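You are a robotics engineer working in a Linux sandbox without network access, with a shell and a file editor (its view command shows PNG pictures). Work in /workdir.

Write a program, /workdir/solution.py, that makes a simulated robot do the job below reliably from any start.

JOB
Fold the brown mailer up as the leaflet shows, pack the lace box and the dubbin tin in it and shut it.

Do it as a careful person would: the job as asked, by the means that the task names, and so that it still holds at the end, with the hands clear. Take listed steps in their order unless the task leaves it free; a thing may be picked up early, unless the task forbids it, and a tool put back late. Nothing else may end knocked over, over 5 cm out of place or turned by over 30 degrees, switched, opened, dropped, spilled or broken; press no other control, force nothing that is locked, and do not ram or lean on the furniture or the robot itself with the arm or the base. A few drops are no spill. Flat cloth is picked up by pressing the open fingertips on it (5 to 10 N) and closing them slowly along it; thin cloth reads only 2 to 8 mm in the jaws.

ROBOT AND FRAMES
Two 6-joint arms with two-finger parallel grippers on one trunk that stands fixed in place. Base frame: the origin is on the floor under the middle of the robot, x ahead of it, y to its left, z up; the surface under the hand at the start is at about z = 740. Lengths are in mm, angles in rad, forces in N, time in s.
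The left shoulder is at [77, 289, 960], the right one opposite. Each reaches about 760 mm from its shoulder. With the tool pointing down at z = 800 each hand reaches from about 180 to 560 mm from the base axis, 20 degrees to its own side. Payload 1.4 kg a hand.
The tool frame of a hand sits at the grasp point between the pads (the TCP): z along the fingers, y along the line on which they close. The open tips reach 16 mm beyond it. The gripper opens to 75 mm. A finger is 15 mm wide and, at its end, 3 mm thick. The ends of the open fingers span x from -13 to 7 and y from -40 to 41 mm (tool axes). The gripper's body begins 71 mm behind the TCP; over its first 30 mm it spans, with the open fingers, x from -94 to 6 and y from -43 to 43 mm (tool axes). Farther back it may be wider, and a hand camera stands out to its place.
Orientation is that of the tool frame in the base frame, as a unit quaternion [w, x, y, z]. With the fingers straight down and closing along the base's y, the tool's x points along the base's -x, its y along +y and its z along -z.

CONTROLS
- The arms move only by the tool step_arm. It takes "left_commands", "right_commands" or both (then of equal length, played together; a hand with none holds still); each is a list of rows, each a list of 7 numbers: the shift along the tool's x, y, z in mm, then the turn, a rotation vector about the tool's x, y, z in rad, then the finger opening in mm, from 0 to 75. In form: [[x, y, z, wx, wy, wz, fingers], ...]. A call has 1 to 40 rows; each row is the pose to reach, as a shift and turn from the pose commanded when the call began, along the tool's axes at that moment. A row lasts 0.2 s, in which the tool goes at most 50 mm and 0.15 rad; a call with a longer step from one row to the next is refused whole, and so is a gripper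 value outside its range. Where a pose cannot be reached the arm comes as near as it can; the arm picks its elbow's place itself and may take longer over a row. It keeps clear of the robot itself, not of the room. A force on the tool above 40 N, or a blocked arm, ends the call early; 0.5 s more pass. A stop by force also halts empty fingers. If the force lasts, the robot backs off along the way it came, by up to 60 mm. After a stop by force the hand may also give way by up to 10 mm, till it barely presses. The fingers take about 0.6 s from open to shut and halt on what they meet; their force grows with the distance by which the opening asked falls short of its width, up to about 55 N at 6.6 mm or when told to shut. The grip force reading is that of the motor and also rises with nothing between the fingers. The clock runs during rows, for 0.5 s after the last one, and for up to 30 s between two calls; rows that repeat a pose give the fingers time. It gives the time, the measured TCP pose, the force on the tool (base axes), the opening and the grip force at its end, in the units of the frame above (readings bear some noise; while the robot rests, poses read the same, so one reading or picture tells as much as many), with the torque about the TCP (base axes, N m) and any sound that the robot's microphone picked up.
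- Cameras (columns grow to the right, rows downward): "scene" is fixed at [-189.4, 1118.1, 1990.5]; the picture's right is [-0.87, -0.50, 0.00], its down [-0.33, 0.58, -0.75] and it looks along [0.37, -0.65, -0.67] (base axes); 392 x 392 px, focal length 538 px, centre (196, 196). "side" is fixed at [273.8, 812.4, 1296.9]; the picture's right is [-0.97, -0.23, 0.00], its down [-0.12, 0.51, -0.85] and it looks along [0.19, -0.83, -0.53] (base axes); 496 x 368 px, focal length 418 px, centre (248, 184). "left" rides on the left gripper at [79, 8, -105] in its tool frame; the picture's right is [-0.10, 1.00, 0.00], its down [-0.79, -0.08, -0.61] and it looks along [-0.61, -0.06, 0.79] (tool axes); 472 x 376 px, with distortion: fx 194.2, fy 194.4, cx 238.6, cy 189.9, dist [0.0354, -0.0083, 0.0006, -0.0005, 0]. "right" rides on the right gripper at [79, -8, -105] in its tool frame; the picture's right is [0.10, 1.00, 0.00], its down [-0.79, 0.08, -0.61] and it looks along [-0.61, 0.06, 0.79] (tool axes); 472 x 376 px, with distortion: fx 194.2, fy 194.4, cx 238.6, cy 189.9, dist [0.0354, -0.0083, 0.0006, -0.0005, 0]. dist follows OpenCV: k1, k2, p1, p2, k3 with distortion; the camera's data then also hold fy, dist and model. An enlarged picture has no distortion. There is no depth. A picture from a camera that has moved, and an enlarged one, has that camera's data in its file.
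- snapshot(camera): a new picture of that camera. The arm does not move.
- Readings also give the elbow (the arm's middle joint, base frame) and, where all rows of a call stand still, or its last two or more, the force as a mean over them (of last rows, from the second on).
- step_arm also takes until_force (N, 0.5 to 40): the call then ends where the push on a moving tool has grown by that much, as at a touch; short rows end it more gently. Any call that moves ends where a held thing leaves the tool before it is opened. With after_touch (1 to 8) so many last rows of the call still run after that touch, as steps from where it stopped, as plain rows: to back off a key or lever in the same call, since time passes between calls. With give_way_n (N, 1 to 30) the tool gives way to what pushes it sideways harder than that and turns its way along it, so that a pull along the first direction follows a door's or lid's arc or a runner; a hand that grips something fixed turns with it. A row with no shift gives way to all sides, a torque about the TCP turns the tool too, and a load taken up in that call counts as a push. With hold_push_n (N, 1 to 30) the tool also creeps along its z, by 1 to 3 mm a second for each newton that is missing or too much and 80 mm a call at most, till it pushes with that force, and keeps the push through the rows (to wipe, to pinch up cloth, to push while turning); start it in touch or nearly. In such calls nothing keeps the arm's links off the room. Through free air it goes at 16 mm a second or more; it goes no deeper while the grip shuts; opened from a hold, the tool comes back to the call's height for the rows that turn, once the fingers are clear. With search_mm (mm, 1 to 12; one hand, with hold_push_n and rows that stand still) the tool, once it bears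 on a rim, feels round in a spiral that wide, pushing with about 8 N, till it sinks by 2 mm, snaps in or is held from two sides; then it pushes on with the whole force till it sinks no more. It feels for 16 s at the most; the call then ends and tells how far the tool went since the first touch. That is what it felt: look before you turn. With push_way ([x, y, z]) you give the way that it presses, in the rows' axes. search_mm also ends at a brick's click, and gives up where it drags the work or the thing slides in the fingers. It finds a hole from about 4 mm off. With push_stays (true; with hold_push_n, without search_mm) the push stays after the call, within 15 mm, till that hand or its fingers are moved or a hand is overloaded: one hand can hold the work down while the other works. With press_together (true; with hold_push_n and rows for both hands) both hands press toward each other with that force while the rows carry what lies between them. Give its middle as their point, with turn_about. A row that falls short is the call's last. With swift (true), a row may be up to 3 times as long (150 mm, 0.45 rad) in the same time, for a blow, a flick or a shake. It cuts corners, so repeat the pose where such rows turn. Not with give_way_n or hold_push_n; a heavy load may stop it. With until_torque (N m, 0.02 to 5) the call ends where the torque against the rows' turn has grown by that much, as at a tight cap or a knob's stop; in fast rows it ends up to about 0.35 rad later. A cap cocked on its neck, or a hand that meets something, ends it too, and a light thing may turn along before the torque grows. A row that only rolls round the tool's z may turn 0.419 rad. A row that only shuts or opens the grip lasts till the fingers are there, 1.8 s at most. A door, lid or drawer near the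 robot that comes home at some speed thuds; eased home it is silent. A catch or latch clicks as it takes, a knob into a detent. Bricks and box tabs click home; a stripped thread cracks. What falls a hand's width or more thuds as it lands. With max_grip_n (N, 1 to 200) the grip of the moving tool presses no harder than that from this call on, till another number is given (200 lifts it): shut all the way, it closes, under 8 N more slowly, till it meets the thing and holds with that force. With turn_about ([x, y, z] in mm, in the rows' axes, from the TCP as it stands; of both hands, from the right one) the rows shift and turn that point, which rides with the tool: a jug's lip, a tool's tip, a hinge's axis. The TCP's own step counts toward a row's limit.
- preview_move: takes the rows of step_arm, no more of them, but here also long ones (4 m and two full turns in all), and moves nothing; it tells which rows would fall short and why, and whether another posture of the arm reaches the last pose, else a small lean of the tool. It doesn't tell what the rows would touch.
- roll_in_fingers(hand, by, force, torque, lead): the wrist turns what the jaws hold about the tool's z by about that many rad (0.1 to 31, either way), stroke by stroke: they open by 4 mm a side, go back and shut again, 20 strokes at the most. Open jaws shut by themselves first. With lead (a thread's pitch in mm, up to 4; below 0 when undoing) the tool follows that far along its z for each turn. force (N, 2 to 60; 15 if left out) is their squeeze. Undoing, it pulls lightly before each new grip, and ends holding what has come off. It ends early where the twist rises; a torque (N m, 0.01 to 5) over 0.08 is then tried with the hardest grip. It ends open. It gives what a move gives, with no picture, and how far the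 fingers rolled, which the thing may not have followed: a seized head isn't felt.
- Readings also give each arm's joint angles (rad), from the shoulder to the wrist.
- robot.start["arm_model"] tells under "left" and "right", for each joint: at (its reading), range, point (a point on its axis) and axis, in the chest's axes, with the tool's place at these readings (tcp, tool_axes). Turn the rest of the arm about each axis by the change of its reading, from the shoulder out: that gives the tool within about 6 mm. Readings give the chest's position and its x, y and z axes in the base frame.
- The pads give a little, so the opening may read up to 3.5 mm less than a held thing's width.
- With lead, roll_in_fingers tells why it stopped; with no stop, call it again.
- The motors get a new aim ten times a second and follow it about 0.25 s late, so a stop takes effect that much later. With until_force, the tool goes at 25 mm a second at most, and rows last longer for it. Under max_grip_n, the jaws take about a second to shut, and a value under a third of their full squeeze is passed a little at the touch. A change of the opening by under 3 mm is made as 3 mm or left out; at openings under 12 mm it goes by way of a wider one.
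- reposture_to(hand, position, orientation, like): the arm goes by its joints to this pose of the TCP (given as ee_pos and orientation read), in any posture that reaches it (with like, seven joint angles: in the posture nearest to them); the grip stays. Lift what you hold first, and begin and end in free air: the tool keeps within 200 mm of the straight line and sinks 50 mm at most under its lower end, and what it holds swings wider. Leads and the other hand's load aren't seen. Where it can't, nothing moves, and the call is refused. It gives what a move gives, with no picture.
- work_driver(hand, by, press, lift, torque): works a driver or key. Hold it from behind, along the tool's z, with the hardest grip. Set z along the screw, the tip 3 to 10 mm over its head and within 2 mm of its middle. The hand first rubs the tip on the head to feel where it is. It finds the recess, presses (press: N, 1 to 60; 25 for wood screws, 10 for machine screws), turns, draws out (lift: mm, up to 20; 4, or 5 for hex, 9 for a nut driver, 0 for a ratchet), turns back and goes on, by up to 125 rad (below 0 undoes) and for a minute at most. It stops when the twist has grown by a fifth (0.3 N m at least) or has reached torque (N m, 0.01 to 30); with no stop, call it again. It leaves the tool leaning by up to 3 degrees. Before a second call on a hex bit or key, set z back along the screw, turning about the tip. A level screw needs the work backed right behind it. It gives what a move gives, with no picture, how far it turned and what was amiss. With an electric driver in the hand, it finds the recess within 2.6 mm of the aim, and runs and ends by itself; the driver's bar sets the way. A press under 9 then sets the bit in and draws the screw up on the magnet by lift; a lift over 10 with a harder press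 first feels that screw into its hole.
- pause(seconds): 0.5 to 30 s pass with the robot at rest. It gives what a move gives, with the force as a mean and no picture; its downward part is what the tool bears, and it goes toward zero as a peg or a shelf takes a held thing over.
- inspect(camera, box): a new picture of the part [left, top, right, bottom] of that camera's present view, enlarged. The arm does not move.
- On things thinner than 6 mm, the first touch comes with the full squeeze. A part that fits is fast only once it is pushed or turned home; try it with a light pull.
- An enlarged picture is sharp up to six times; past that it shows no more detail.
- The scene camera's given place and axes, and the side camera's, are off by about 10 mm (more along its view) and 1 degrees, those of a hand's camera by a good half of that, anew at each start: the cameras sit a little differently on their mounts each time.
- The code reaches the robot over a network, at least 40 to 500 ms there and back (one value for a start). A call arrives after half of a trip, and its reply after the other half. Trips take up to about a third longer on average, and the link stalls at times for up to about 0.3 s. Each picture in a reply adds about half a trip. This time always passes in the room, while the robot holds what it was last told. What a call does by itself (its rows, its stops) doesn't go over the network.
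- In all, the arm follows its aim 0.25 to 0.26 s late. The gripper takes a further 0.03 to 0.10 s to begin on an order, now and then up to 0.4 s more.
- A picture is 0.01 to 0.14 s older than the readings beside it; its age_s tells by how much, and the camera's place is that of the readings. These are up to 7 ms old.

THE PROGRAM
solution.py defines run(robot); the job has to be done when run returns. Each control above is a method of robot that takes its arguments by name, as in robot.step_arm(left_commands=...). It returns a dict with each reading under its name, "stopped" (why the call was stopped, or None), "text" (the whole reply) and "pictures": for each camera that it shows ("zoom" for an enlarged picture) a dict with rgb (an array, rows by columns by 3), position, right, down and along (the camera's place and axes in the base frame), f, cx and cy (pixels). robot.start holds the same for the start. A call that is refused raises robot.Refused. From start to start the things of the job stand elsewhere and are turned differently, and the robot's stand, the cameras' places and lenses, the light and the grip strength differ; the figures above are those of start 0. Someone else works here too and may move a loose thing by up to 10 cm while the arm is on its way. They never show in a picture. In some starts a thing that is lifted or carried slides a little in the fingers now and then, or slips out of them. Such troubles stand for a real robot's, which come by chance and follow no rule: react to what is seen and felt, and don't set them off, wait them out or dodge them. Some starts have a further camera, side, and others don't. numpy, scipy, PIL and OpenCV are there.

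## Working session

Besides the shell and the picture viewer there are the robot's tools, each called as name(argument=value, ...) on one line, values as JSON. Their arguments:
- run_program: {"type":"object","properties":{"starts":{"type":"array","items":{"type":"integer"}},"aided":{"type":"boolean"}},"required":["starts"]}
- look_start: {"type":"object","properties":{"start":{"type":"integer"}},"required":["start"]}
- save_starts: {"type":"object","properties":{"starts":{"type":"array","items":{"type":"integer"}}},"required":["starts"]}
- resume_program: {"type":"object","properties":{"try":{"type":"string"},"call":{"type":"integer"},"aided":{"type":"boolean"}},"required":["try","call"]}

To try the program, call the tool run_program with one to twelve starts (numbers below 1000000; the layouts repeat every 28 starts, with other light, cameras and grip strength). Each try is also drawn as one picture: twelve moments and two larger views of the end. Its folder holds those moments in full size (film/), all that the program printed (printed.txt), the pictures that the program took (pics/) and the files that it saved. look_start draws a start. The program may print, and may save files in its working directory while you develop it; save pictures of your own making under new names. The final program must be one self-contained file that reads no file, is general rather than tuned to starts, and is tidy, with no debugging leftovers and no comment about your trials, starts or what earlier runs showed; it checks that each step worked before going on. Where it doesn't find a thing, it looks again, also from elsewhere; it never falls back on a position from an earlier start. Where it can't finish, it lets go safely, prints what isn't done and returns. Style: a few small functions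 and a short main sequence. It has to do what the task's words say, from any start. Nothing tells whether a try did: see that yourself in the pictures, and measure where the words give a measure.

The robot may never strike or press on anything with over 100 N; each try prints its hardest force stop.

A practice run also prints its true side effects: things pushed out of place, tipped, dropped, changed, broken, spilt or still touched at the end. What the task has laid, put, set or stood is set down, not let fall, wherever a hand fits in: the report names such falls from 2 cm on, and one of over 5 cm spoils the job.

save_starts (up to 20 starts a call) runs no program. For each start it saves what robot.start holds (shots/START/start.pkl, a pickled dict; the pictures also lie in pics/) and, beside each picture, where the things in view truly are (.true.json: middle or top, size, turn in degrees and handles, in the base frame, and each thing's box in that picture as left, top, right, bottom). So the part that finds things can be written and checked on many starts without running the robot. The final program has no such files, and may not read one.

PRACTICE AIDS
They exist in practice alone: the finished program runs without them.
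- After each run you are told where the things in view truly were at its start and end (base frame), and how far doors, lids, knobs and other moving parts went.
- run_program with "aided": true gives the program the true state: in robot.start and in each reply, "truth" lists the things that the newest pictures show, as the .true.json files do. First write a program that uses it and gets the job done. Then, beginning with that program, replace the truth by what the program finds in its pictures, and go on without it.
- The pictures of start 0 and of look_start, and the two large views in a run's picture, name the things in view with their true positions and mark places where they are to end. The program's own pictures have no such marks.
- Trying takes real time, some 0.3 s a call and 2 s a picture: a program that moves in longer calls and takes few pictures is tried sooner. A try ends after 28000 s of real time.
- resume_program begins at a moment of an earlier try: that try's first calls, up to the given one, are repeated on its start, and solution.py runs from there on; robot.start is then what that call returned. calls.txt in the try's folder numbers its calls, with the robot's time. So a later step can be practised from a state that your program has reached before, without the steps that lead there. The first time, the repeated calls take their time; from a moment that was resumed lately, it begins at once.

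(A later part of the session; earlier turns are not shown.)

```bash
cd /workdir && cat src/f_bench.py src/g_fold.py
```

```text
# ---------------------------------------------------------------- working on the mailer

class Bench(Rig):
    """The arms and the mailer. Places are measured from the middle of the mailer's floor, along those of its axes
    that point most nearly to the moving hand's own side (x) and away from the robot (y)."""

    def __init__(self, robot):
        super().__init__(robot)
        self.M, self.angles, self.series, self.near, self.far = on_table([400, 50, 0]), {}, [], None, None

    @property
    def frame(self):
        return self.M @ pose(R=rz(-90 - 90 * round(heading(self.M) / 90)))

    @property
    def lid_hand(self):
        """The hand on whose side the lid lies."""
        return 'left' if abs(heading(self.M)) < 90 else 'right'

    def spot(self, h, p, tilt, force=(0, 0, 0), pad=0.):
        """The pose that puts the fingertips, or the pad this far outward of their middle, at p, pressing with this force."""
        point = np.array([0, pad * SIDE[h], 0])
        T = self.frame @ hand(h, p, *tilt) @ pose(-point)
        return self.arms[h].pressing(T, self.frame[:3, :3] @ (np.array(force) * [-SIDE[h], 1, 1]), point)

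    def where(self, h, pad=0.):
        return apply(inv(self.frame) @ self.at(h), (0, pad * SIDE[h], 0)) * [-SIDE[h], 1, 1]

    def push(self, h):
        """The force with which the hand pushes."""
        return self.force(h) @ self.frame[:3, :3] * [SIDE[h], -1, -1]

    def travel(self, poses, gaps=None):
        """Swings the hands through free air."""
        self.move({h: self.arms[h].swing(self.arms[h].target(), T) for h, T in poses.items()}, gaps, step=45, turn=.14)
        for h in poses:
            if self.arms[h].adrift:
                self.resettle(h)

    def rise(self, heights):
        self.move({h: pose((0, 0, up)) @ self.at(h) for h, up in heights.items()}, step=20)

    def hold(self, h, p, tilt, newtons, height=50, brace=0):
        """Comes down on the card and pins it to the table."""
        p = np.array([*p, 0.][:3])
        self.travel({h: self.spot(h, p + [0, 0, height], tilt)}, {h: 0})
        self.move({h: self.spot(h, p + [0, 0, 12], tilt)}, step=20)
        for n in np.arange(0, newtons + 10, 3.):
            self.move({h: self.spot(h, p + [0, 0, 3], tilt, (-brace * n / newtons, 0, -n))}, step=4)
            if -self.push(h)[2] > newtons - 2:
                break

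    def lead(self, h, stages, near=3., most=12):
        """Leads the hand through stages (pose, gap), making up for the lag of the soft arm, unless it meets a firm stop."""
        lag = np.zeros(3)
        for T, gap in stages:
            for _ in range(3):
                self.move({h: pose(lag) @ T}, {h: gap}, step=8, turn=.08)
                miss = (T - self.at(h))[:3, 3]
                if norm(self.push(h)) > most:
                    return False
                if norm(miss) < near:
                    break
                lag = np.clip(lag + .7 * miss, -14, 14)
            log(self, f'lead lag{lag}', h)  #dev
        return True

    def views(self, cameras):
        return [(c, self.eye(c)) for c in map(self.look, cameras)]

    def measure(self, hands, doubt=None, near=600):
        """Updates the mailer's place and the doubted crease angles from the hands' cameras; gives the views."""
        views = self.views(hands)
        self.M, self.angles = fit_mailer(views, self.M, self.angles, doubt or {}, near)
        return views

    def survey(self, doubt=None, out=200):
        """Takes both hands to the sides and measures the mailer from there, searching for it if it has shifted."""
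        for k in tries(3, 'the mailer does not have the shape that it should have by now'):
            self.travel({h: self.spot(h, (out, -30, 130), (15,)) for h in SIDE})
            M, angles = self.M, self.angles
            views = self.measure(SIDE, doubt)
            if likeness(views, self.M, self.angles)[1] < .08 + .04 * k:
                return
            self.M, self.angles = relocate(views, M, angles), angles


def drag(bench, h, at, start, goal, newtons, height=45):
    """Slides a thing under one fingertip; at(place, height, force) gives the fingertip's poses."""
    line = np.linspace(start, goal, int(norm(goal - start) / 10) + 2)
    force = np.array([*(goal - start) / norm(goal - start) * .4, -1]) * newtons
    bench.travel({h: at(start, height)}, {h: 0})
    bench.move({h: [at(start, up) for up in (20, 6)] + [at(start, 0, force * [0, 0, k]) for k in (.1, .5, 1)] + [at(p, 0, force) for p in line] +
                [at(goal, 0, force * k) for k in (1, .6, .2)] + [at(goal, up) for up in (15, height)]}, step=40)


def pin(bench, h, p, up=0., force=(0, 0, 0)):
    """The leaning fingertip over the place p of the table, turned so that the hand stays in reach."""
    swing = SIDE[h] * np.clip((p[0] - 380) * .3, -45, 30)
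    return bench.arms[h].pressing(on_table([*p[:2], swing - 90]) @ hand(h, (0, 0, up), 40), np.array(force))


def slide(bench, shift):
    start = apply(bench.M, (0, 20, 0))[:2]
    h = 'left' if start[1] + shift[1] / 2 > 0 else 'right'
    bench.travel({h: pin(bench, h, start, 45), OTHER[h]: aside(OTHER[h])})
    drag(bench, h, partial(pin, bench, h), start, start + shift, 10)
    bench.M = pose((*shift, 0)) @ bench.M


def best_stroke(M, turn, near, far):
    """The hand and the arc along which it can turn the blank the farthest by pushing one of its edges."""
    best = (0, 0)
    for p, n in zip(*rim(OUTLINE, 8)):
        lever, start = np.sign(turn) * np.cross(n, p)[2], p + 12 * n
        if lever > 90 and cv2.pointPolygonTest(OUTLINE.astype(np.float32), tuple(start[:2]), True) < -11:
            arc = np.array([rz(a) @ M[:3, :3] @ start for a in np.linspace(0, turn + np.sign(turn) * 750 / lever, int(abs(turn) / 3) + 4)])
            x, y, _ = (arc + M[:3, 3]).T
            for h, s in SIDE.items():
                fine = (x > max(190, near + 12)) & (x < min(563, far - 60)) & (np.hypot(x - 60, y - 300 * s) < 560)
                count = np.cumprod(fine & (s * arc[:, 1] > np.interp(abs(arc[:, 0]), (60, 130, 190), (100, 70, 30)))).sum()
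                if (count, lever) > best[:2]:
                    best = count, lever, h, arc[:count] + M[:3, 3]
    return best[2:]


def swivel(bench, turn):
    """Turns the flat blank about one fingertip, which pins its middle, by pushing an edge with the other."""
    h, arc = best_stroke(bench.M, turn, bench.near, bench.far)
    o, middle = OTHER[h], bench.M[:3, 3]

    def at(p, up, force=(0, 0, 0)):
        T = on_table([*p[:2], -90]) @ hand(h, (0, 0, up), 8, np.interp(p[0], (190, 260, 400, 550), (-28, -10, 0, 30)), 35)
        return bench.arms[h].pressing(T, np.array(force))

    pull = np.gradient(arc, axis=0)
    pull = 3 * pull / norm(pull, axis=1)[:, None] - [0, 0, 3]
    pushes = [at(arc[0], up) for up in (25, 10, 2, -3)] + [at(p, -3, f) for p, f in zip(arc[[0, *range(len(arc))]], [(0, 0, -3), *pull])]
    pins = [pin(bench, o, middle, up) for up in (20, 6)] + [pin(bench, o, middle, 0, (0, 0, -n)) for n in np.minimum(7, 1 + 3 * np.arange(len(pushes) - 2))]
    bench.travel({h: at(arc[0], 50), o: pin(bench, o, middle, 40)}, {h: 0, o: 0})
    bench.move({h: pushes + [at(arc[-1], up) for up in (-3, -3, 10, 50)], o: pins + [pins[-1]] + [pin(bench, o, middle, up) for up in (0, 15, 50)]}, step=45)


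def lookout(bench, h, out=150):
    """A pose beside the mailer from which the hand's camera sees it."""
    x, y = np.clip(bench.M[:2, 3], [340, -60], [420, 120])
    return on_table([x, y, -90]) @ hand(h, (out, -30, 130), 15)


def find_blank(bench):
    """Finds the flat blank with the hands' cameras; failing that, from farther off and with the scene camera too."""
    for out, cameras in ((150, SIDE), (280, [*SIDE, 'scene'])):
        bench.travel({h: lookout(bench, h, out) for h in SIDE})
        views = bench.views(cameras)
        M, share = search_blank(views)
        print(f'   blank {share:.2f}', M[:2, 3], heading(M))  #dev
        if share > .45:
            bench.M = fit_mailer(views[:2], M, {}, {})[0] if bench.series else M
            return
    raise Failed('the flat mailer is not to be seen')


VIEWS = [((110, -40, 130), 0, 0, 0), ((60, 10, 90), 35, 0, 0), ((30, -30, 90), 45, 0, 70), ((60, -20, 110), 10, 25, 100),
         ((40, -60, 100), 0, 35, 40), ((90, 0, 80), 20, -15, 20), ((110, 20, 90), 20, 0, -50), ((20, 0, 70), 25, -5, 40)]


def aside(h):
    return pose((320, SIDE[h] * 380, 920), DOWN)


def sight_blank(bench, h):
    """Views of the flat blank from several sides."""
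    arm, views = bench.arms[h], []
    middle = on_table([*np.clip(bench.M[:2, 3], [370, -60], [430, 110]), -90])
    for T in (middle @ hand(h, *view) for view in VIEWS):
        if arm.solve(T)[1] > .08:
            bench.move({h: arm.swing(arm.target(), T)}, step=40, rest=2)
            c = bench.look(h)
            E = bench.eye(c)
            M = search_blank([(c, E)], heading(bench.M) + np.arange(-8, 9, 4))[0]
            fit = (M is not None and fit_outline(c, inv(E) @ M)) or fit_outline(c, inv(E) @ bench.M)
            views += [(c, *fit)] if fit else []
    bench.travel({h: aside(h)})
    return views


def take_bearings(bench):
    """Calibrates the arms and their cameras on the flat blank, and sees how much room the table has."""
    for _ in tries(3, 'the cameras could not be calibrated on the flat mailer'):
        bench.travel({h: aside(h) for h in SIDE}, {h: 75 for h in SIDE})
        left, right = sight_blank(bench, 'left'), sight_blank(bench, 'right')
        if min(len(left), len(right)) >= 3:
            M, misses = calibrate(bench, bench.series + [left + right])
            print('   bearings', len(left), len(right), M[:2, 3], heading(M), misses)  #dev
            if np.mean(misses < 2.5) > .75:
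                bench.series.append([view for view, miss in zip(left + right, misses) if miss < 2.5])
                bench.M = M if misses.max() < 2.5 else calibrate(bench, bench.series)[0]
                bench.near, bench.far = free_stretch([(c, bench.eye(c)) for views in bench.series for c, _, _ in views])
                return
        find_blank(bench)


def lay_out(bench):
    """Brings the flat blank between the hands with its lid to one side, keeping it off the leaflet."""
    s = SIDE[bench.lid_hand]
    for _ in tries(16, 'the flat mailer would not slide into place'):
        turn = wrap(90 - 90 * s - heading(bench.M))
        extent = max((OUTLINE @ rz(heading(bench.M) + a)[0, :2]).max() for a in np.linspace(0, turn, 20))
        shift = [np.clip(bench.far - 18 - extent, 280 if abs(turn) > 20 else 332, 370), -40 * s] - bench.M[:2, 3]
        log(bench, f'lay {shift} {turn:.0f} far {bench.far} near {bench.near}')  #dev
        if norm(shift) > (14 if abs(turn) < 5 else 40) or shift[0] < -15:
            slide(bench, shift)
        elif abs(turn) >= 5:
            swivel(bench, turn)
        else:
            return
        find_blank(bench)


def polar(hinge, r, angle, under=0., y=0.):
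    """The point of a flap that is r from its hinge (x, z) and so far under it, and the way in which the flap rises."""
    s, c = np.sin(np.radians(angle)), np.cos(np.radians(angle))
    return np.array([hinge[0] + r * c + under * s, y, hinge[1] + r * s - under * c]), np.array([-s, 0, c])


def prise(bench, h, hinge, edge, y, lean, push):
    """The pad of the outer finger pushes a flap's edge toward its hinge and carries it up, till it slips off."""
    def at(p, force=(0, 0, 0)):
        return bench.spot(h, p, (lean,), force, 37.5)

    def arc(angle):
        p, up = polar((hinge, low), edge - hinge, angle, y=y)
        return at(p, up * min(4, angle / 4) + np.array([-up[2], 0, up[0]]) * push * (1 - angle / 150))

    bench.travel({h: at((edge + 9, y, 45))}, {h: 75})
    bench.move({h: [at((edge + 9, y, z)) for z in (20, 8, 3, -1, -3, -5, -6)]}, rest=1)
    low = bench.where(h, 37.5)[2]
    bench.move({h: [at((edge, y, low), (-4, 0, -1)), at((edge, y, low), (-push, 0, -2))]}, step=5)
    for first in (0, 18, 36):
        bench.move({h: [arc(first + angle) for angle in (6, 12, 18)]}, step=3.5)
        p = bench.where(h, 37.5)
        print('   arc', first + 18, p, bench.push(h))  #dev
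        if np.hypot(p[0] - hinge, p[2] - low) < edge - hinge - 12:
            break
    bench.move({h: [at(p + [2, 0, 0]), at((edge + 12, y, p[2] + 5)), at((edge + 20, y, 70))]}, step=15)


def raise_flap(bench, h, name, hinge, edge, y):
    """Creases a flap that lies flat, until the fingertips fit under it."""
    for k in tries(8, f'the {name} flap would not come off the table'):
        bench.travel({h: bench.spot(h, (edge - 25, -10, 85), (40, 20))}, {h: 0})
        bench.angles[name] = 8 * (k > 0)
        bench.measure((h,), {name: 11} if k else {}, 260)
        if bench.angles[name] > 8:
            return
        prise(bench, h, hinge, edge, y, *((8, 24) if k % 2 == 0 else (30, 14)))
# ---------------------------------------------------------------- folding

AXIS = -CARD / 2


def sweep(bench, h, arc, hinge=59, y=0, tilt=(53,), step=12, rest=0):
    """Leads the shut fingertips round a crease; the arc lists radius, angle and the crease's moment in N mm."""
    path = []
    for r, angle, moment in arc:
        p, up = polar((hinge, AXIS), r, angle, np.interp(angle, [0, 30, 100, 140], [0, 4.5, 4.5, 1]), y)
        path.append(bench.spot(h, p, tilt, up * moment / r))
    bench.move({h: path}, step=step, rest=rest)


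def overfold(bench, h, first, y):
    """Folds a wall far past upright, so that it springs back to about upright."""
    sweep(bench, h, [(51, angle, 260) for angle in np.linspace(first, 130, 8)], y=y)
    for k in range(16):
        sweep(bench, h, [(52, min(136 + 3.5 * k, 160), 300 + 70 * k)], y=y, step=3)
        x, _, z = bench.where(h)
        if np.degrees(np.arctan2(z - AXIS, x - 59)) > 152.5 or norm(bench.push(h)) > 32:
            break
    bench.robot.pause(seconds=8)
    note(bench, f'overfold {k}', h)  #dev
    sweep(bench, h, [(49, angle, 0) for angle in (150, 125, 100, 80, 65)], y=y, step=20)
    bench.move({h: [bench.spot(h, (170, y, 35), (50,)), bench.spot(h, (230, y, 60), (40,)), bench.spot(h, (240, y, 120), (30,))]})


def crease_ends(bench, lid, front):
    """Lifts the front wall and the tuck off the table; lid and front are the hands on those sides."""
    bench.travel({front: bench.spot(front, (200, -30, 130), (15,))})
    bench.hold(lid, (30, -20), (40,), 28, brace=6)
    raise_flap(bench, front, 'front', 59, 121.7, -30)
    bench.rise({lid: 80})
    bench.travel({lid: bench.spot(lid, (300, -30, 130), (15,))})
    bench.hold(front, (-140, 0), (40,), 28, 70, 6)
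    raise_flap(bench, lid, 'tuck', 236.4, 293.5, 0)
    bench.rise({front: 80})


def fold_back(bench, h):
    """The fingertips go under the tuck and raise lid and back wall as one; then they fold the wall alone,
    while the holding hand turns the lid back and out of the way."""
    o, tilt = OTHER[h], (14,)
    bench.hold(o, (28, 0), tilt, 20, 70)
    bench.travel({h: bench.spot(h, (305, 0, 40), (53,))}, {h: 0})
    bench.move({h: bench.spot(h, (300, 0, 3), (53,))}, step=12)
    sweep(bench, h, [(222, 1, 0), (218, 8, 0), (210, 15, 100), (200, 25, 200), (192, 35, 260)] +
          [(187, angle, 260) for angle in np.linspace(47, 108, 6)], rest=12)
    log(bench, 'pass 1', h)  #dev
    sweep(bench, h, [(190, angle, 0) for angle in (90, 72, 55, 40)], step=25)
    bench.move({h: [bench.spot(h, p, (53,)) for p in ((220, 0, 90), (170, 0, 20), (115, 0, 16))]}, step=20)
    log(bench, 'under', h)  #dev
    overfold(bench, h, 40, 0)
    bench.move({o: [bench.spot(o, p, tilt) for p in ((28, 0, 3), (35, 0, 50), (160, 0, 110))]})


def fold_front(bench, h):
    """The other hand comes over the lid and pins the floor; this one folds the front wall."""
    o, tilt = OTHER[h], (0, 20)
    bench.travel({o: bench.spot(o, (240, -20, 250), (0, 30)), h: bench.spot(h, (220, -25, 110), (45,))})
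    bench.move({o: [bench.spot(o, (10, -20, 250), (0, 30)), bench.spot(o, (10, -10, 60), tilt)]})
    bench.hold(o, (26, -10), tilt, 20, 30)
    log(bench, 'held', o)  #dev
    bench.travel({h: bench.spot(h, (140, -25, 45), (53,))}, {h: 0})
    bench.move({h: [bench.spot(h, p, (53,)) for p in ((130, -25, 4), (112, -25, 4))]}, step=12)
    overfold(bench, h, 22, -25)
    bench.move({o: [bench.spot(o, p, tilt) for p in ((26, -10, 3), (10, -10, 40), (0, -10, 110))]})


def turn_round(bench, h):
    """Takes the front wall between the fingers and turns the mailer till its lid is away from the robot."""
    tilt, goal = (0, 15), on_table([np.clip(bench.far - 200, 370, 380), 0, -90])
    bench.travel({h: bench.spot(h, (-70, -35, 100), tilt), OTHER[h]: bench.spot(OTHER[h], (300, -30, 160), (20,))}, {h: 45})
    bench.move({h: [bench.spot(h, p, tilt) for p in ((-70, -35, 50), (-61, -35, 38))]}, step=15, rest=1)
    bench.move({}, {h: 0}, rest=6, max_grip_n=25)
    log(bench, 'pinched', h)  #dev
    grip = inv(bench.M) @ bench.arms[h].target()
    bench.move({h: [pose((0, 0, 1)) @ between(bench.M, goal, t) @ grip for t in np.linspace(.1, 1, 10)]}, turn=.1, rest=2)
    bench.M = goal
    bench.move({}, {h: 45}, rest=2, max_grip_n=200)
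    bench.rise({h: 80})


PIN = (10, 15)


def pin_floor(bench, h, p, lean=PIN[0], brace=0):
    """Pins the floor; the hand's body also keeps the lid from coming forward."""
    bench.hold(h, p, (lean, PIN[1]), 23, 130, brace)


def unpin_floor(bench, h):
    x, y, _ = bench.where(h)
    bench.move({h: [bench.spot(h, p, PIN) for p in ((x, y, 3), (x, -15, 40), (x, -30, 135), (x, -50, 170), (200, -40, 170))]})


EAR_WAY = [(175, 114, 25), (126, 111, 14), (138, 82, 11), (138, 60, 11), (130, 42, 16), (118, 30, 21), (102, 24, 23), (84, 24, 20), (68, 28, 18), (57, 36, 18)]
EAR_TILTS = {-1: [(50, 12, 90)] * 6 + [(50, 5, 90), (48, -3, 86), (46, -9, 80), (45, -12, 78)],
             1: [(54, 6, 35)] * 6 + [(54, 10, 45), (52, 13, 62), (50, 16, 82), (50, 17, 95)]}


def fold_ears(bench, h):
    """One fingertip leads each ear round its crease and far past square, so that it springs back to about square.
    It pushes low and rises as it goes, which keeps the ear from rubbing on the side flap."""
    for s, tilts in EAR_TILTS.items():
        way = [bench.spot(h, (x, s * y, z), tilt, (0, s * (x < 60), 0)) for (x, y, z), tilt in zip(EAR_WAY, tilts)]
        bench.travel({h: bench.spot(h, (200, s * 110, 70), tilts[0])}, {h: 0})
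        bench.move({h: way[:5]}, step=12)
        log(bench, f'{s} ear half', h)  #dev
        bench.move({h: way[5:]}, step=12, rest=20)
        note(bench, f'{s} ear', h)  #dev
        bench.move({h: [bench.spot(h, (x, s * y, z), tilts[-2]) for x, y, z in ((76, 29, 25), (104, 30, 45), (130, 25, 85), (180, 10, 120))]}, step=15)
        log(bench, f'{s} ear off', h)  #dev


def square_walls(bench, h):
    """Nudges the front wall and, by a wing of the lid, the back wall until their ears stand on the floor."""
    for way, tilt in (([(170, -90, 110), (72, -88, 48), (72, -59, 46), (72, -88, 48), (170, -90, 110)], (50, 12, 90)),
                      ([(190, 150, 135), (122, 150, 122), (122, 100, 122), (122, 135, 122), (190, 135, 135)], (50, 15, 0))):
        bench.travel({h: bench.spot(h, way[0], tilt)}, {h: 0})
        bench.move({h: [bench.spot(h, p, tilt) for p in way[1:3]]}, step=12)
        log(bench, 'nudge', h)  #dev
        bench.move({h: [bench.spot(h, p, tilt) for p in way[3:]]}, step=12)
        note(bench, 'nudged', h)  #dev


def straddle(bench, h, stages):
    """Leads the inner fingertip through places (x, z, lean, gap, push down) by a side wall, making up for the arm's softness."""
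    lag = np.zeros(3)
    for x, z, lean, gap, down in stages:
        goal = np.array([x, -10, z])
        for _ in range(3):
            bench.move({h: bench.spot(h, goal + lag, (lean, 20), (0, 0, -down), -gap / 2)}, {h: gap}, step=8, turn=.08)
            miss = goal - bench.where(h, -bench.reply[h + '_finger_gap'] / 2)
            if norm(miss[::2]) < 2 or norm(bench.push(h)) > 12:
                break
            lag = np.clip(lag + .7 * miss, -12, 12)
        log(bench, f'jaw {x} {z} lag{lag}', h, -gap / 2)  #dev
        if norm(bench.push(h)) > 20:
            return False
    return True


def roll_side(bench, h):
    """Folds the outer wall up against the ears, rolls the inner wall over them with the open jaws and pinches it upright."""
    tilt = (50, 20)
    bench.travel({h: bench.spot(h, (250, -10, 45), tilt)}, {h: 0})
    bench.move({h: bench.spot(h, (240, -10, 4), tilt)}, step=12)
    sweep(bench, h, [(108, angle, 100) for angle in (3, 12, 25, 40, 55)] + [(98, 68, 100)], 98.3, -10, tilt)
    bench.move({h: bench.spot(h, (126, -10, 88), (44, 20), pad=-20)}, {h: 40}, step=12)
    note(bench, 'side up', h, -20)  #dev
    if straddle(bench, h, ((100, 85, 40, 40, 0), (88, 82, 40, 40, 1), (80, 75, 40, 40, 4), (76, 66, 40, 40, 5), (73, 58, 40, 40, 4),
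                           (71, 51, 37, 37, 4), (71, 43, 28, 34, 4), (73, 34, 15, 30, 3), (72, 26, 6, 33, 1), (70, 19, 0, 36, 0))):
        seat_tabs(bench, h)
    bench.rise({h: 70})


def seat_tabs(bench, h):
    """Pinches the rolled wall upright, then eases the grip while pushing down, so that the pads stroke its tabs into their slots."""
    tilt, clicks = (0, 20), bench.clicks
    bench.move({h: [bench.spot(h, (95, -10, z), tilt) for z in (19, 22)]}, {h: 0}, step=3, rest=6)
    log(bench, 'pinched', h)  #dev
    for grip in (200, 26, 19, 13):
        bench.move({h: bench.spot(h, (95, -10, 21), tilt, (0, 0, -22))}, step=3, rest=3, max_grip_n=grip)
        log(bench, f'grip {grip}', h)  #dev
        if bench.clicks >= clicks + 2:
            break
    bench.move({h: bench.spot(h, bench.where(h), tilt)}, step=5)
    bench.move({}, {h: 30}, rest=3, max_grip_n=200)


def press_home(bench, h, clicks):
    """Presses on the rolled wall's top until it is level and so many clicks have been heard."""
    tilt = (50, 12)
    bench.move({h: bench.spot(h, (76, 0, 82), tilt)}, {h: 0})
    for n in (0, 10, 20, 25, 29, 33, 37):
        bench.move({h: bench.spot(h, (76, 0, 61), tilt, (n / 5, 0, -n))}, step=3, rest=1)
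        log(bench, f'press {n}', h)  #dev
        if -bench.push(h)[2] > (15 if bench.clicks >= clicks else 28):
            break
    bench.move({h: [bench.spot(h, p, tilt) for p in ((76, 0, 64), (76, 0, 80), (150, 0, 120))]}, step=12)
```

```bash
cd /workdir && cat src/h_lid.py src/i_pack.py src/w_main.py src/dev.py src/x_all.py
```

```text
# ---------------------------------------------------------------- the lid

OPEN = -27


def lid_point(lid, along, depth, x=0.):
    """The place that lies so far along the lid from its hinge and so far in front of it; lid is its angle from upright."""
    s, c = np.sin(np.radians(lid)), np.cos(np.radians(lid))
    return np.array([x, 59 - along * s - depth * c, 61.5 + along * c - depth * s])


def tuck_point(lid, tuck, r, x, behind=0.):
    s, c = np.sin(np.radians(tuck)), np.cos(np.radians(tuck))
    return lid_point(lid, 114.4 + r * c + behind * s, r * s - behind * c, x)


def astride(bench, h, p, slope, back=0., pad=0.):
    """The pose in which the jaws, coming from the side, straddle a panel that slopes forward by so much from upright."""
    return bench.frame @ pose(p * [-SIDE[h], 1, 1], rx(slope)) @ hand(h, (0, 0, 0), 60, 0, 90) @ pose((0, -pad * SIDE[h], -back))


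def crease_wing(bench, h, tight=15):
    """The near finger sweeps a wing round onto the lid, and the jaws pinch it down, so that it springs back to square."""
    def jaws(x, depth, gap):
        return astride(bench, h, lid_point(OPEN, 58, depth, x), np.interp(x, (78, 110, 170), (-28, -16, -2)), pad=-gap / 2), gap

    bench.travel({h: jaws(190, -5, 56)[0]}, {h: 56})
    bench.move({h: [jaws(165, -20, 56)[0], jaws(126, -18, 56)[0]]}, step=14)
    if bench.lead(h, [jaws(122, 8, 56), jaws(110, 24, 56), jaws(94, 32, 56), jaws(78, 33, 56), jaws(70, 33, 40), jaws(54, 29, 34)]):
        bench.move({h: jaws(54, tight - 1.5, tight)[0]}, {h: tight}, step=5, rest=22)
        note(bench, 'pinched', h)  #dev
    bench.move({h: jaws(60, 36, 48)[0]}, {h: 48}, step=8)
    bench.move({h: [jaws(x, 36, 48)[0] for x in (110, 190)]}, step=14)
    note(bench, 'wing off', h)  #dev


def crease_tuck(bench, h):
    """Takes the tuck by its corner and folds it past square."""
    def grip(lid, tuck, back=0):
        return astride(bench, h, tuck_point(lid, tuck, 28, 63), max(lid + tuck, back / 8 - 5), back)

    bench.travel({h: grip(OPEN, 12, 75)}, {h: 56})
    bench.move({h: grip(OPEN, 12)}, step=14, rest=1)
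    bench.move({}, {h: 0}, rest=6, max_grip_n=25)
    log(bench, 'gripped', h)  #dev
    bench.move({h: [grip(lid, tuck) for lid, tuck in zip(np.linspace(OPEN, -38, 9), np.linspace(12, 108, 9))]}, turn=.1, rest=16)
    note(bench, 'folded', h)  #dev
    bench.move({h: [grip(-35, 86), grip(-30, 62)]}, turn=.1)
    bench.move({}, {h: 40}, rest=3, max_grip_n=200)
    bench.move({h: grip(-30, 62, 90)}, step=14)
    note(bench, 'tuck off', h)  #dev


def lower_lid(bench, h):
    """Pushes the lid half way down, which takes its wings inside the side walls."""
    tilt = (55, 0)
    bench.travel({h: bench.spot(h, lid_point(OPEN, 92, -30, 150), tilt)}, {h: 0})
    bench.move({h: bench.spot(h, lid_point(OPEN, 92, -30, 50), tilt)}, step=16)
    for lid in (-20, 0, 15, 30, 45, 60):
        bench.move({h: bench.spot(h, lid_point(lid, 92, -5, 50), tilt)}, step=9)
        log(bench, f'lid {lid}', h)  #dev
    bench.move({h: [bench.spot(h, lid_point(35, 100, -25, x), tilt) for x in (60, 130)]}, step=14)
    note(bench, 'let go', h)  #dev


def tuck_in(bench, h, x=-35):
    """The open jaws straddle the lid's front crease: one finger folds the tuck under, the other lowers the lid."""
    def jaws(lid, tuck):
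        gap = np.interp(tuck, (75, 113), (75, 43))
        return bench.spot(h, tuck_point(lid, tuck, 33, x, 2), (14, max(lid + tuck / 2 - 90, 5), 90), pad=-gap / 2), gap

    def on_lid(lid, gap, newtons=0):
        return bench.spot(h, lid_point(lid, 85, -3, x + lid - 70), (14, 15, 90), (0, 0, -newtons), gap / 2)

    bench.travel({h: pose((0, 0, 20)) @ jaws(25, 50)[0]}, {h: 75})
    bench.lead(h, [jaws(*angles) for angles in ((38, 60), (52, 66), (53, 82), (53, 98), (53, 113), (60, 113), (68, 113))])
    bench.move({h: on_lid(70, 43)}, step=7)
    note(bench, 'turned', h, 21.5)  #dev
    bench.move({h: on_lid(71, 70)}, {h: 70}, step=5)
    for lid, n in ((80, 0), (90, 3), (90, 12)):
        bench.move({h: on_lid(lid, 70, n)}, step=5, rest=3)
        log(bench, f'press {lid} {n}', h, 35)  #dev
    bench.move({h: [on_lid(89, 70), pose((0, 0, 90)) @ on_lid(89, 70)]}, step=12)
    note(bench, 'off', h)  #dev


def pin_wall(bench, h):
    bench.hold(h, (94, 0, 61), (50, 5), 22, 45)
# ---------------------------------------------------------------- packing

SEARCH = [((360, -60, 200), 0, 15, 0), ((280, -50, 210), 0, 0, -50), ((440, -50, 250), 0, 15, 50), ((360, -50, 210), 0, 0, 0)]


def above(T, up):
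    return pose((0, 0, up)) @ T


def find_item(bench, item):
    """Looks for the item from one place after another."""
    h = item['hand']
    for view in SEARCH:
        bench.travel({h: on_table([400, 0, -90]) @ hand(h, *view)}, {h: 75})
        c = bench.look(h)
        X = see_item(c, bench.eye(c), item)
        if X is not None:
            return X
    raise Failed(f'the {item["name"]} is not to be seen')


def grasp_pose(bench, item, X):
    """The easiest upright grasp of the item, if there is one."""
    def ease(T):
        return min(arm.ease(T), arm.ease(above(T, 60)), .4) - .03 * abs(arm.solve(T)[0][5])

    arm = bench.arms[item['hand']]
    T = max((X @ pose((0, 0, 4), rz(turn) @ DOWN) for turn in item['turns']), key=ease)
    return T if ease(T) > .06 else None


def draw_in(bench, item, X):
    """Slides an item that lies too near or too far for a grasp under one fingertip."""
    def at(p, up, force=(0, 0, 0)):
        x, y = p - (60, 300 * SIDE[h])
        tip = np.interp(np.hypot(x, y), (170, 330, 480, 620), (-18, 0, 18, 42))
        return bench.arms[h].pressing(on_table([*p, np.degrees(np.arctan2(y, x)) - 90]) @ hand(h, (0, 0, 16 + up), 0, tip, 20), np.array(force))

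    h, start = item['hand'], X[:2, 3]
    way = (item['waits'] - start) / norm(item['waits'] - start)
    line = start + np.outer(np.linspace(0, 140, 15), way)
    bench.travel({h: at(start, 45)}, {h: 0})
    bench.move({h: [at(start, up) for up in (20, 8, 2)] + [at(start, 0, (0, 0, -n)) for n in (2, 6)] +
                [at(p, 0, (*2 * way, -6)) for p in line] + [at(line[-1], up) for up in (0, 15, 50)]})


def holds(bench, item):
    return abs(bench.reply[item['hand'] + '_finger_gap'] - item['width']) < 7


def let_go(bench, item, up):
    h = item['hand']
    bench.move({}, {h: item['width'] + 14}, rest=3, max_grip_n=200)
    bench.move({h: above(bench.arms[h].target(), up)}, step=20)


def pick(bench, item, X):
    """Takes the item off the table, looking again from just above it."""
    h = item['hand']
    for _ in range(8):
        T = grasp_pose(bench, item, X)
        if T is None:
            draw_in(bench, item, X)
            X = find_item(bench, item)
            continue
        bench.travel({h: above(T, 55)}, {h: 75})
        c = bench.look(h)
        before, X = X, see_item(c, bench.eye(c), item)
        note(bench, f'pick {before[:2, 3]} {None if X is None else (X[:2, 3], round(heading(X)))} ' + things(bench))  #dev
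        X = find_item(bench, item) if X is None else X
        T = grasp_pose(bench, item, X)
        if T is None or norm((inv(T) @ bench.at(h))[:2, 3]) > 22 or abs(heading(inv(T) @ bench.at(h))) > 35:
            continue
        if bench.lead(h, [(above(T, 25), 75), (T, 75)], 2):
            bench.move({}, {h: 0}, rest=7, max_grip_n=item['squeeze'])
            if holds(bench, item):
                return bench.move({h: above(bench.arms[h].target(), 13)}, step=7)
            bench.move({}, {h: 75}, rest=3, max_grip_n=200)
        bench.rise({h: 55})
    raise Failed(f'the {item["name"]} could not be picked up')


def clear_away(bench, item):
    """Sets the item down to one side, unless it is out of the way already."""
    h, T = item['hand'], pose((*item['waits'], TABLE + 4), DOWN)
    for _ in range(4):
        X = find_item(bench, item)
        if abs(X[1, 3]) > 420:
            return
        pick(bench, item, X)
        if not bench.move({h: above(T, 13)}, step=20) and holds(bench, item):
            bench.move({h: above(T, -1)}, step=5, rest=1)
        let_go(bench, item, 60)
    raise Failed(f'the {item["name"]} could not be moved out of the way')


def over_box(bench, h, x, z):
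    """A place on the way into the mailer; it passes in front of the lid's wing."""
    return bench.spot(h, (x, np.interp(z, (35, 85), (1, -19)), z), (0, 0, 90))


def bring_in(bench, item):
    """Carries the held item over the side wall and lowers it to the floor, allowing for how it sits in the fingers."""
    def at(x, z):
        return over_box(bench, h, x, z) @ pose(-seat), 0

    h, seat = item['hand'], np.zeros(3)
    if bench.move({h: [at(260, 13)[0], at(215, 85)[0]]}, step=20, rest=1) or not holds(bench, item):
        return
    (c, E), = bench.measure((h,))
    X = see_item(c, E, item, bench.at(h)[2, 3] - 4, .3)
    seat = seat if X is None else np.clip(apply(inv(bench.at(h)), X[:3, 3]), -30, 30) * [1, 0, 0]
    log(bench, f'seat {seat} {X is None} ' + things(bench), h)  #dev
    if not bench.move({h: [at(x, 85)[0] for x in (190, item['way'][0])]}, step=20, rest=1) and holds(bench, item):
        bench.measure((h,))
        bench.lead(h, [at(item['way'][0], z) for z in (70, 32)] + [at(x, 11) for x in item['way']], 1.5, 8)
        bench.move({h: above(bench.arms[h].target(), -8)}, step=4, rest=1)


def pack(bench, item):
    h = item['hand']
    for _ in range(4):
        pick(bench, item, find_item(bench, item))
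        bring_in(bench, item)
        let_go(bench, item, 25)
        bench.move({h: [over_box(bench, h, bench.where(h)[0], z) for z in (45, 85, 100)]}, {h: 20}, step=20, rest=1)
        (c, E), = bench.measure((h,))
        X = see_item(c, E, item, TABLE + CARD, .3)
        log(bench, f'packed {None if X is None else apply(inv(bench.M), X[:3, 3])} ' + things(bench))  #dev
        bench.move({h: over_box(bench, h, 260, 100)})
        if X is not None and (abs(apply(inv(bench.M), X[:3, 3])[:2]) < [80, 50]).all():
            return
    raise Failed(f'the {item["name"]} is not in the mailer')


# ---------------------------------------------------------------- the job

def make_room(bench):
    find_blank(bench)
    take_bearings(bench)
    for item in (LACE_BOX, TIN):
        clear_away(bench, item)
    find_blank(bench)
    lay_out(bench)
    take_bearings(bench)


def raise_front_and_back(bench):
    h = bench.lid_hand
    crease_ends(bench, h, OTHER[h])
    fold_back(bench, h)
    fold_front(bench, OTHER[h])
    bench.angles.update(front=92, back=90, lid=-33)
    bench.measure(SIDE, {'back': 6, 'lid': 10, 'front': 6})
    turn_round(bench, h)
    bench.survey({'back': 6, 'lid': 6, 'front': 6})


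def turn_ears_in(bench):
    pin_floor(bench, 'right', (22, -8), 14, 3)
    fold_ears(bench, 'left')
    unpin_floor(bench, 'right')
    bench.travel({'right': bench.spot('right', (200, -8, 150), PIN)})
    pin_floor(bench, 'left', (20, -8), 18, 6)
    fold_ears(bench, 'right')
    bench.angles.update({f'{h} {end} ear': 88 for h in SIDE for end in ('front', 'back')}, front=86, back=86)


def lock_side(bench, h):
    clicks = bench.clicks + 2
    raise_flap(bench, h, h + ' inner', 165, 229, -16)
    if h == 'right':
        square_walls(bench, h)
    roll_side(bench, h)
    press_home(bench, h, clicks)
    note(bench, f'side {bench.clicks - clicks + 2} clicks', h)  #dev
    bench.move({h: bench.spot(h, (200, -10, 130), (30, 12))})
    bench.angles.update({f'{h} {part}': 90 for part in ('outer', 'top', 'inner')}, front=90, back=89, lid=OPEN)
    unpin_floor(bench, OTHER[h])
    bench.survey({'lid': 6})


def lock_sides(bench):
    lock_side(bench, 'right')
    pin_floor(bench, 'right', (16, -4), 18, 6)
    lock_side(bench, 'left')


def crease_lid(bench):
    for h in SIDE:
        pin_floor(bench, OTHER[h], (15, -2))
        crease_wing(bench, h)
        bench.angles[h + ' wing'] = 90
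        if h == 'right':
            crease_tuck(bench, h)
            bench.angles['tuck'] = 58
        unpin_floor(bench, OTHER[h])
        bench.survey({'lid': 6, 'left wing': 11, 'right wing': 11, 'tuck': 11})


def pack_both(bench):
    for item in (LACE_BOX, TIN):
        pack(bench, item)


def shut(bench):
    bench.survey({'lid': 6, 'left wing': 6, 'right wing': 6, 'tuck': 6})
    pin_wall(bench, 'left')
    lower_lid(bench, 'right')
    tuck_in(bench, 'right')
    bench.move({'left': [bench.spot('left', p, (50, 5)) for p in ((95, -5, 63), (110, -5, 110))]})
    bench.angles.update(lid=90, tuck=90)
    bench.survey({'lid': 11})


STEPS = [make_room, raise_front_and_back, turn_ears_in, lock_sides, crease_lid, pack_both, shut]
import pickle, os, time
np.set_printoptions(precision=1, suppress=True, linewidth=200)
LOG = []
class Spy:
    def __init__(s, robot): s.robot = robot; s.start = robot.start; s.Refused = robot.Refused; s.truth = {}; s.fresh = {}; s.n = 0
    def __getattr__(s, name):
        def f(**kw):
            r = getattr(s.robot, name)(**kw); s.n += 1
            if r.get('truth'): s.fresh = {t['name'].replace('brown mailer ', ''): t for t in r['truth']}; s.truth.update(s.fresh)
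            if r.get('stopped') and 'until_force' not in kw: print('STOP', s.n, r['stopped'])
            for l in r['text'].split('\n'):
                if any(k in l for k in ('sound', 'short', 'heard')): print('  #', s.n, l[:230])
            LOG.append(dict(n=s.n, name=name, r={k: v for k, v in r.items() if k not in ('text', 'pictures')}))
            return r
        return f
_play = Rig.play
def play(self, rows, options):
    r = _play(self, rows, options); LOG[-1]['cmd'] = {h: a.command.copy() for h, a in self.arms.items()}; LOG[-1]['gap'] = {h: a.gap for h, a in self.arms.items()}; LOG[-1]['M'] = getattr(self, 'M', None); LOG[-1]['angles'] = dict(self.angles); return r
Rig.play = play
def tipview(rig, h, w=45):
    return rig.robot.inspect(camera=h, box=[238 - int(w * 1.25), 170 - w, 238 + int(w * 1.25), 170 + w])['pictures']['zoom']
def short(n): return ''.join(w[0] for w in n.split())
def angles(rig):
    T = getattr(rig.robot, 'fresh', {}); m = T.get('brown mailer', {})
    return f"M{m.get('centre')},{m.get('yaw')},t{m.get('tilt')} " + ' '.join(f"{short(n)}={t['now']:.0f}" for n, t in sorted(T.items(), key=lambda v: short(v[0])) if 'now' in t and abs(t['now']) > .5)
def show(rig, tag='', M=None, hands=SIDE):
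    I = inv(M) if M is not None else np.eye(4); o = []
    for h in hands:
        T = rig.at(h); C = rig.arms[h].target()
        o.append(f"{h[0]} p{(I@T)[:3,3]} e{I[:3,:3]@(T-C)[:3,3]} F{I[:3,:3]@rig.force(h)} g{rig.reply[h+'_finger_gap']}")
    print(f"{tag} #{rig.robot.n}", ' | '.join(o))
def zoom(rig, cam, P, rad):
    c = FIXED[cam]
    u = pixels(c, apply(inv(camera_pose(c)), P)); w = rad * c['f'] / norm(P - c['position']); H, W = c['rgb'].shape[:2]
    box = [int(np.clip(v, 0, m)) for v, m in zip([u[0] - w * W / H, u[1] - w, u[0] + w * W / H, u[1] + w], (W, H, W, H))]
    return rig.robot.inspect(camera=cam, box=box)['pictures']['zoom']
def peek(rig, M, tag='', cam='side', rad=150, at=(0, 0, 40)):
    zoom(rig, cam, apply(M, at), rad); print(tag, f'#{rig.robot.n}', angles(rig))
def true_M(robot):
    m = [t for t in robot.start['truth'] if t['name'] == 'brown mailer'][0]
    return on_table([*m['centre'][:2], m['yaw']])
def save(rig, **kw):
    pickle.dump(dict(log=LOG, arms={h: dict(vars(a)) for h, a in rig.arms.items()}, fixed=FIXED, gains=rig.gains, room=(rig.near, rig.far), **kw), open('log.pkl', 'wb'))
import signal, hashlib, traceback
def _dog(*a): raise RuntimeError('watchdog')
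def key(robot): return hashlib.md5(repr([robot.start['left_ee_pos'], robot.start['right_ee_pos'], robot.start['pictures']['scene']['position']]).encode()).hexdigest()[:8]
FIXED = {}
def run(robot):
    try: signal.signal(signal.SIGVTALRM, _dog); signal.setitimer(signal.ITIMER_VIRTUAL, 900)
    except Exception as e: print('no watchdog', e)
    G = {}; FIXED.update({c: v for c, v in robot.start.get('pictures', {}).items() if c in ('scene', 'side')})
    try: main(Spy(robot), G)
    except Exception: print('\n'.join(l for l in traceback.format_exc().split('\n') if 'File' in l or l[:1] != ' ')[-500:])
    if 'rig' in G: save(G['rig'], M=G.get('M'))
def resume(robot, G, run, n):
    import glob
    d = pickle.load(open(glob.glob(f'/workdir/runs/{run}*')[0] + '/log.pkl', 'rb')); e = [e for e in d['log'] if 'cmd' in e and e['n'] <= n][-1]
    rig = G['rig'] = Bench.__new__(Bench); rig.robot = robot; rig.reply = e['r']; rig.arms = {}; robot.n = n; LOG.extend(v for v in d['log'] if v['n'] <= n)
    for h in SIDE:
        a = rig.arms[h] = Arm.__new__(Arm); vars(a).update(d['arms'][h]); a.command = e['cmd'][h]; a.gap = e.get('gap', {h: a.gap})[h]; a.adrift = False
    rig.gains = d.get('gains') or {k: np.ones(3) for k in ('left', 'right', 'scene', 'side')}; rig.near, rig.far = d.get('room', (250, 740)); rig.series = [[]]
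    FIXED.update(d.get('fixed') or pickle.load(open('/workdir/shots/0/start.pkl', 'rb'))['pictures']); M = G['M'] = rig.M = d['M'] if e.get('M') is None else e['M']
    rig.angles = dict(e.get('angles', {})); rig.clicks = 0
    return rig, M
_look = Rig.look
def look(self, cam):
    c = _look(self, cam); LOG[-1].update(pic={k: (np.clip(v, 0, 255).astype(np.uint8) if k == 'rgb' else v) for k, v in c.items() if k != 'shades'}, eye=self.eye(c), M=self.M, angles=dict(self.angles)); return c
Rig.look = look
def rep(rig, tag, h, pad=0, look=True):
    if look: rig.look(h)
    print(tag, f'#{rig.robot.n}', rig.where(h, pad), 'F', rig.push(h), angles(rig) if look else '')
def seen(rig, hands, doubt=None, near=600):
    t = time.process_time(); s = rig.measure(hands, doubt, near)
    print(f'  seen #{rig.robot.n}', rig.M[:2, 3], f'{heading(rig.M):.1f} s={s:.1f}', {short(k): round(v) for k, v in rig.angles.items()}, f'{time.process_time()-t:.1f}s', '| true', angles(rig))
L, R = 'left', 'right'
def park(b, hands=SIDE, x=150): b.travel({h: b.spot(h, (x, -30, 130), (15,)) for h in hands})
PEEK = [0]
def note(b, tag, h=None, pad=0):
    if PEEK[0]:
        zoom(b, 'side' if 'side' in FIXED else 'scene', apply(b.M, (0, 10, 60)), PEEK[0])
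    print(tag, f'#{b.robot.n}', *((b.where(h, pad), 'F', b.push(h), f"g{b.reply[h + '_finger_gap']:.0f}") if h else ()), angles(b) if hasattr(b.robot, 'fresh') else '')

def log(b, tag, h=None, pad=0):
    print(tag, f'#{b.robot.n}', *((b.where(h, pad), 'F', b.push(h), f"g{b.reply[h + '_finger_gap']:.0f}") if h else ()), angles(b))
def things(b):
    T = b.robot.truth; m = T.get('brown mailer')
    if not m: return ''
    I = inv(on_table([*m['centre'][:2], m['yaw']]))
    return ' '.join(f"{n[:3]}{T[n]['centre']},{T[n]['yaw']},t{T[n]['tilt']} inM{apply(I, T[n]['centre'])}" for n in ('lace box', 'dubbin tin') if n in b.robot.fresh)
_measure = Bench.measure
def measure(self, hands, doubt=None, near=600):
    v = _measure(self, hands, doubt, near); s = self.spread
    print(f'  seen #{self.robot.n}', self.M[:2, 3], f'{heading(self.M):.1f} s={s:.1f}', {short(k): round(self.angles[k]) for k in doubt or {}}, '| true', angles(self)); return v
Bench.measure = measure
def seen(rig, *a): return rig.measure(*a)
def main(robot, G):
    b = G['rig'] = Bench(robot)
    for step in STEPS:
        print('==', step.__name__, robot.n, round(b.reply['time']), f'cpu {time.process_time():.0f}'); step(b)
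    print('END', robot.n, round(b.reply['time']), things(b))
```

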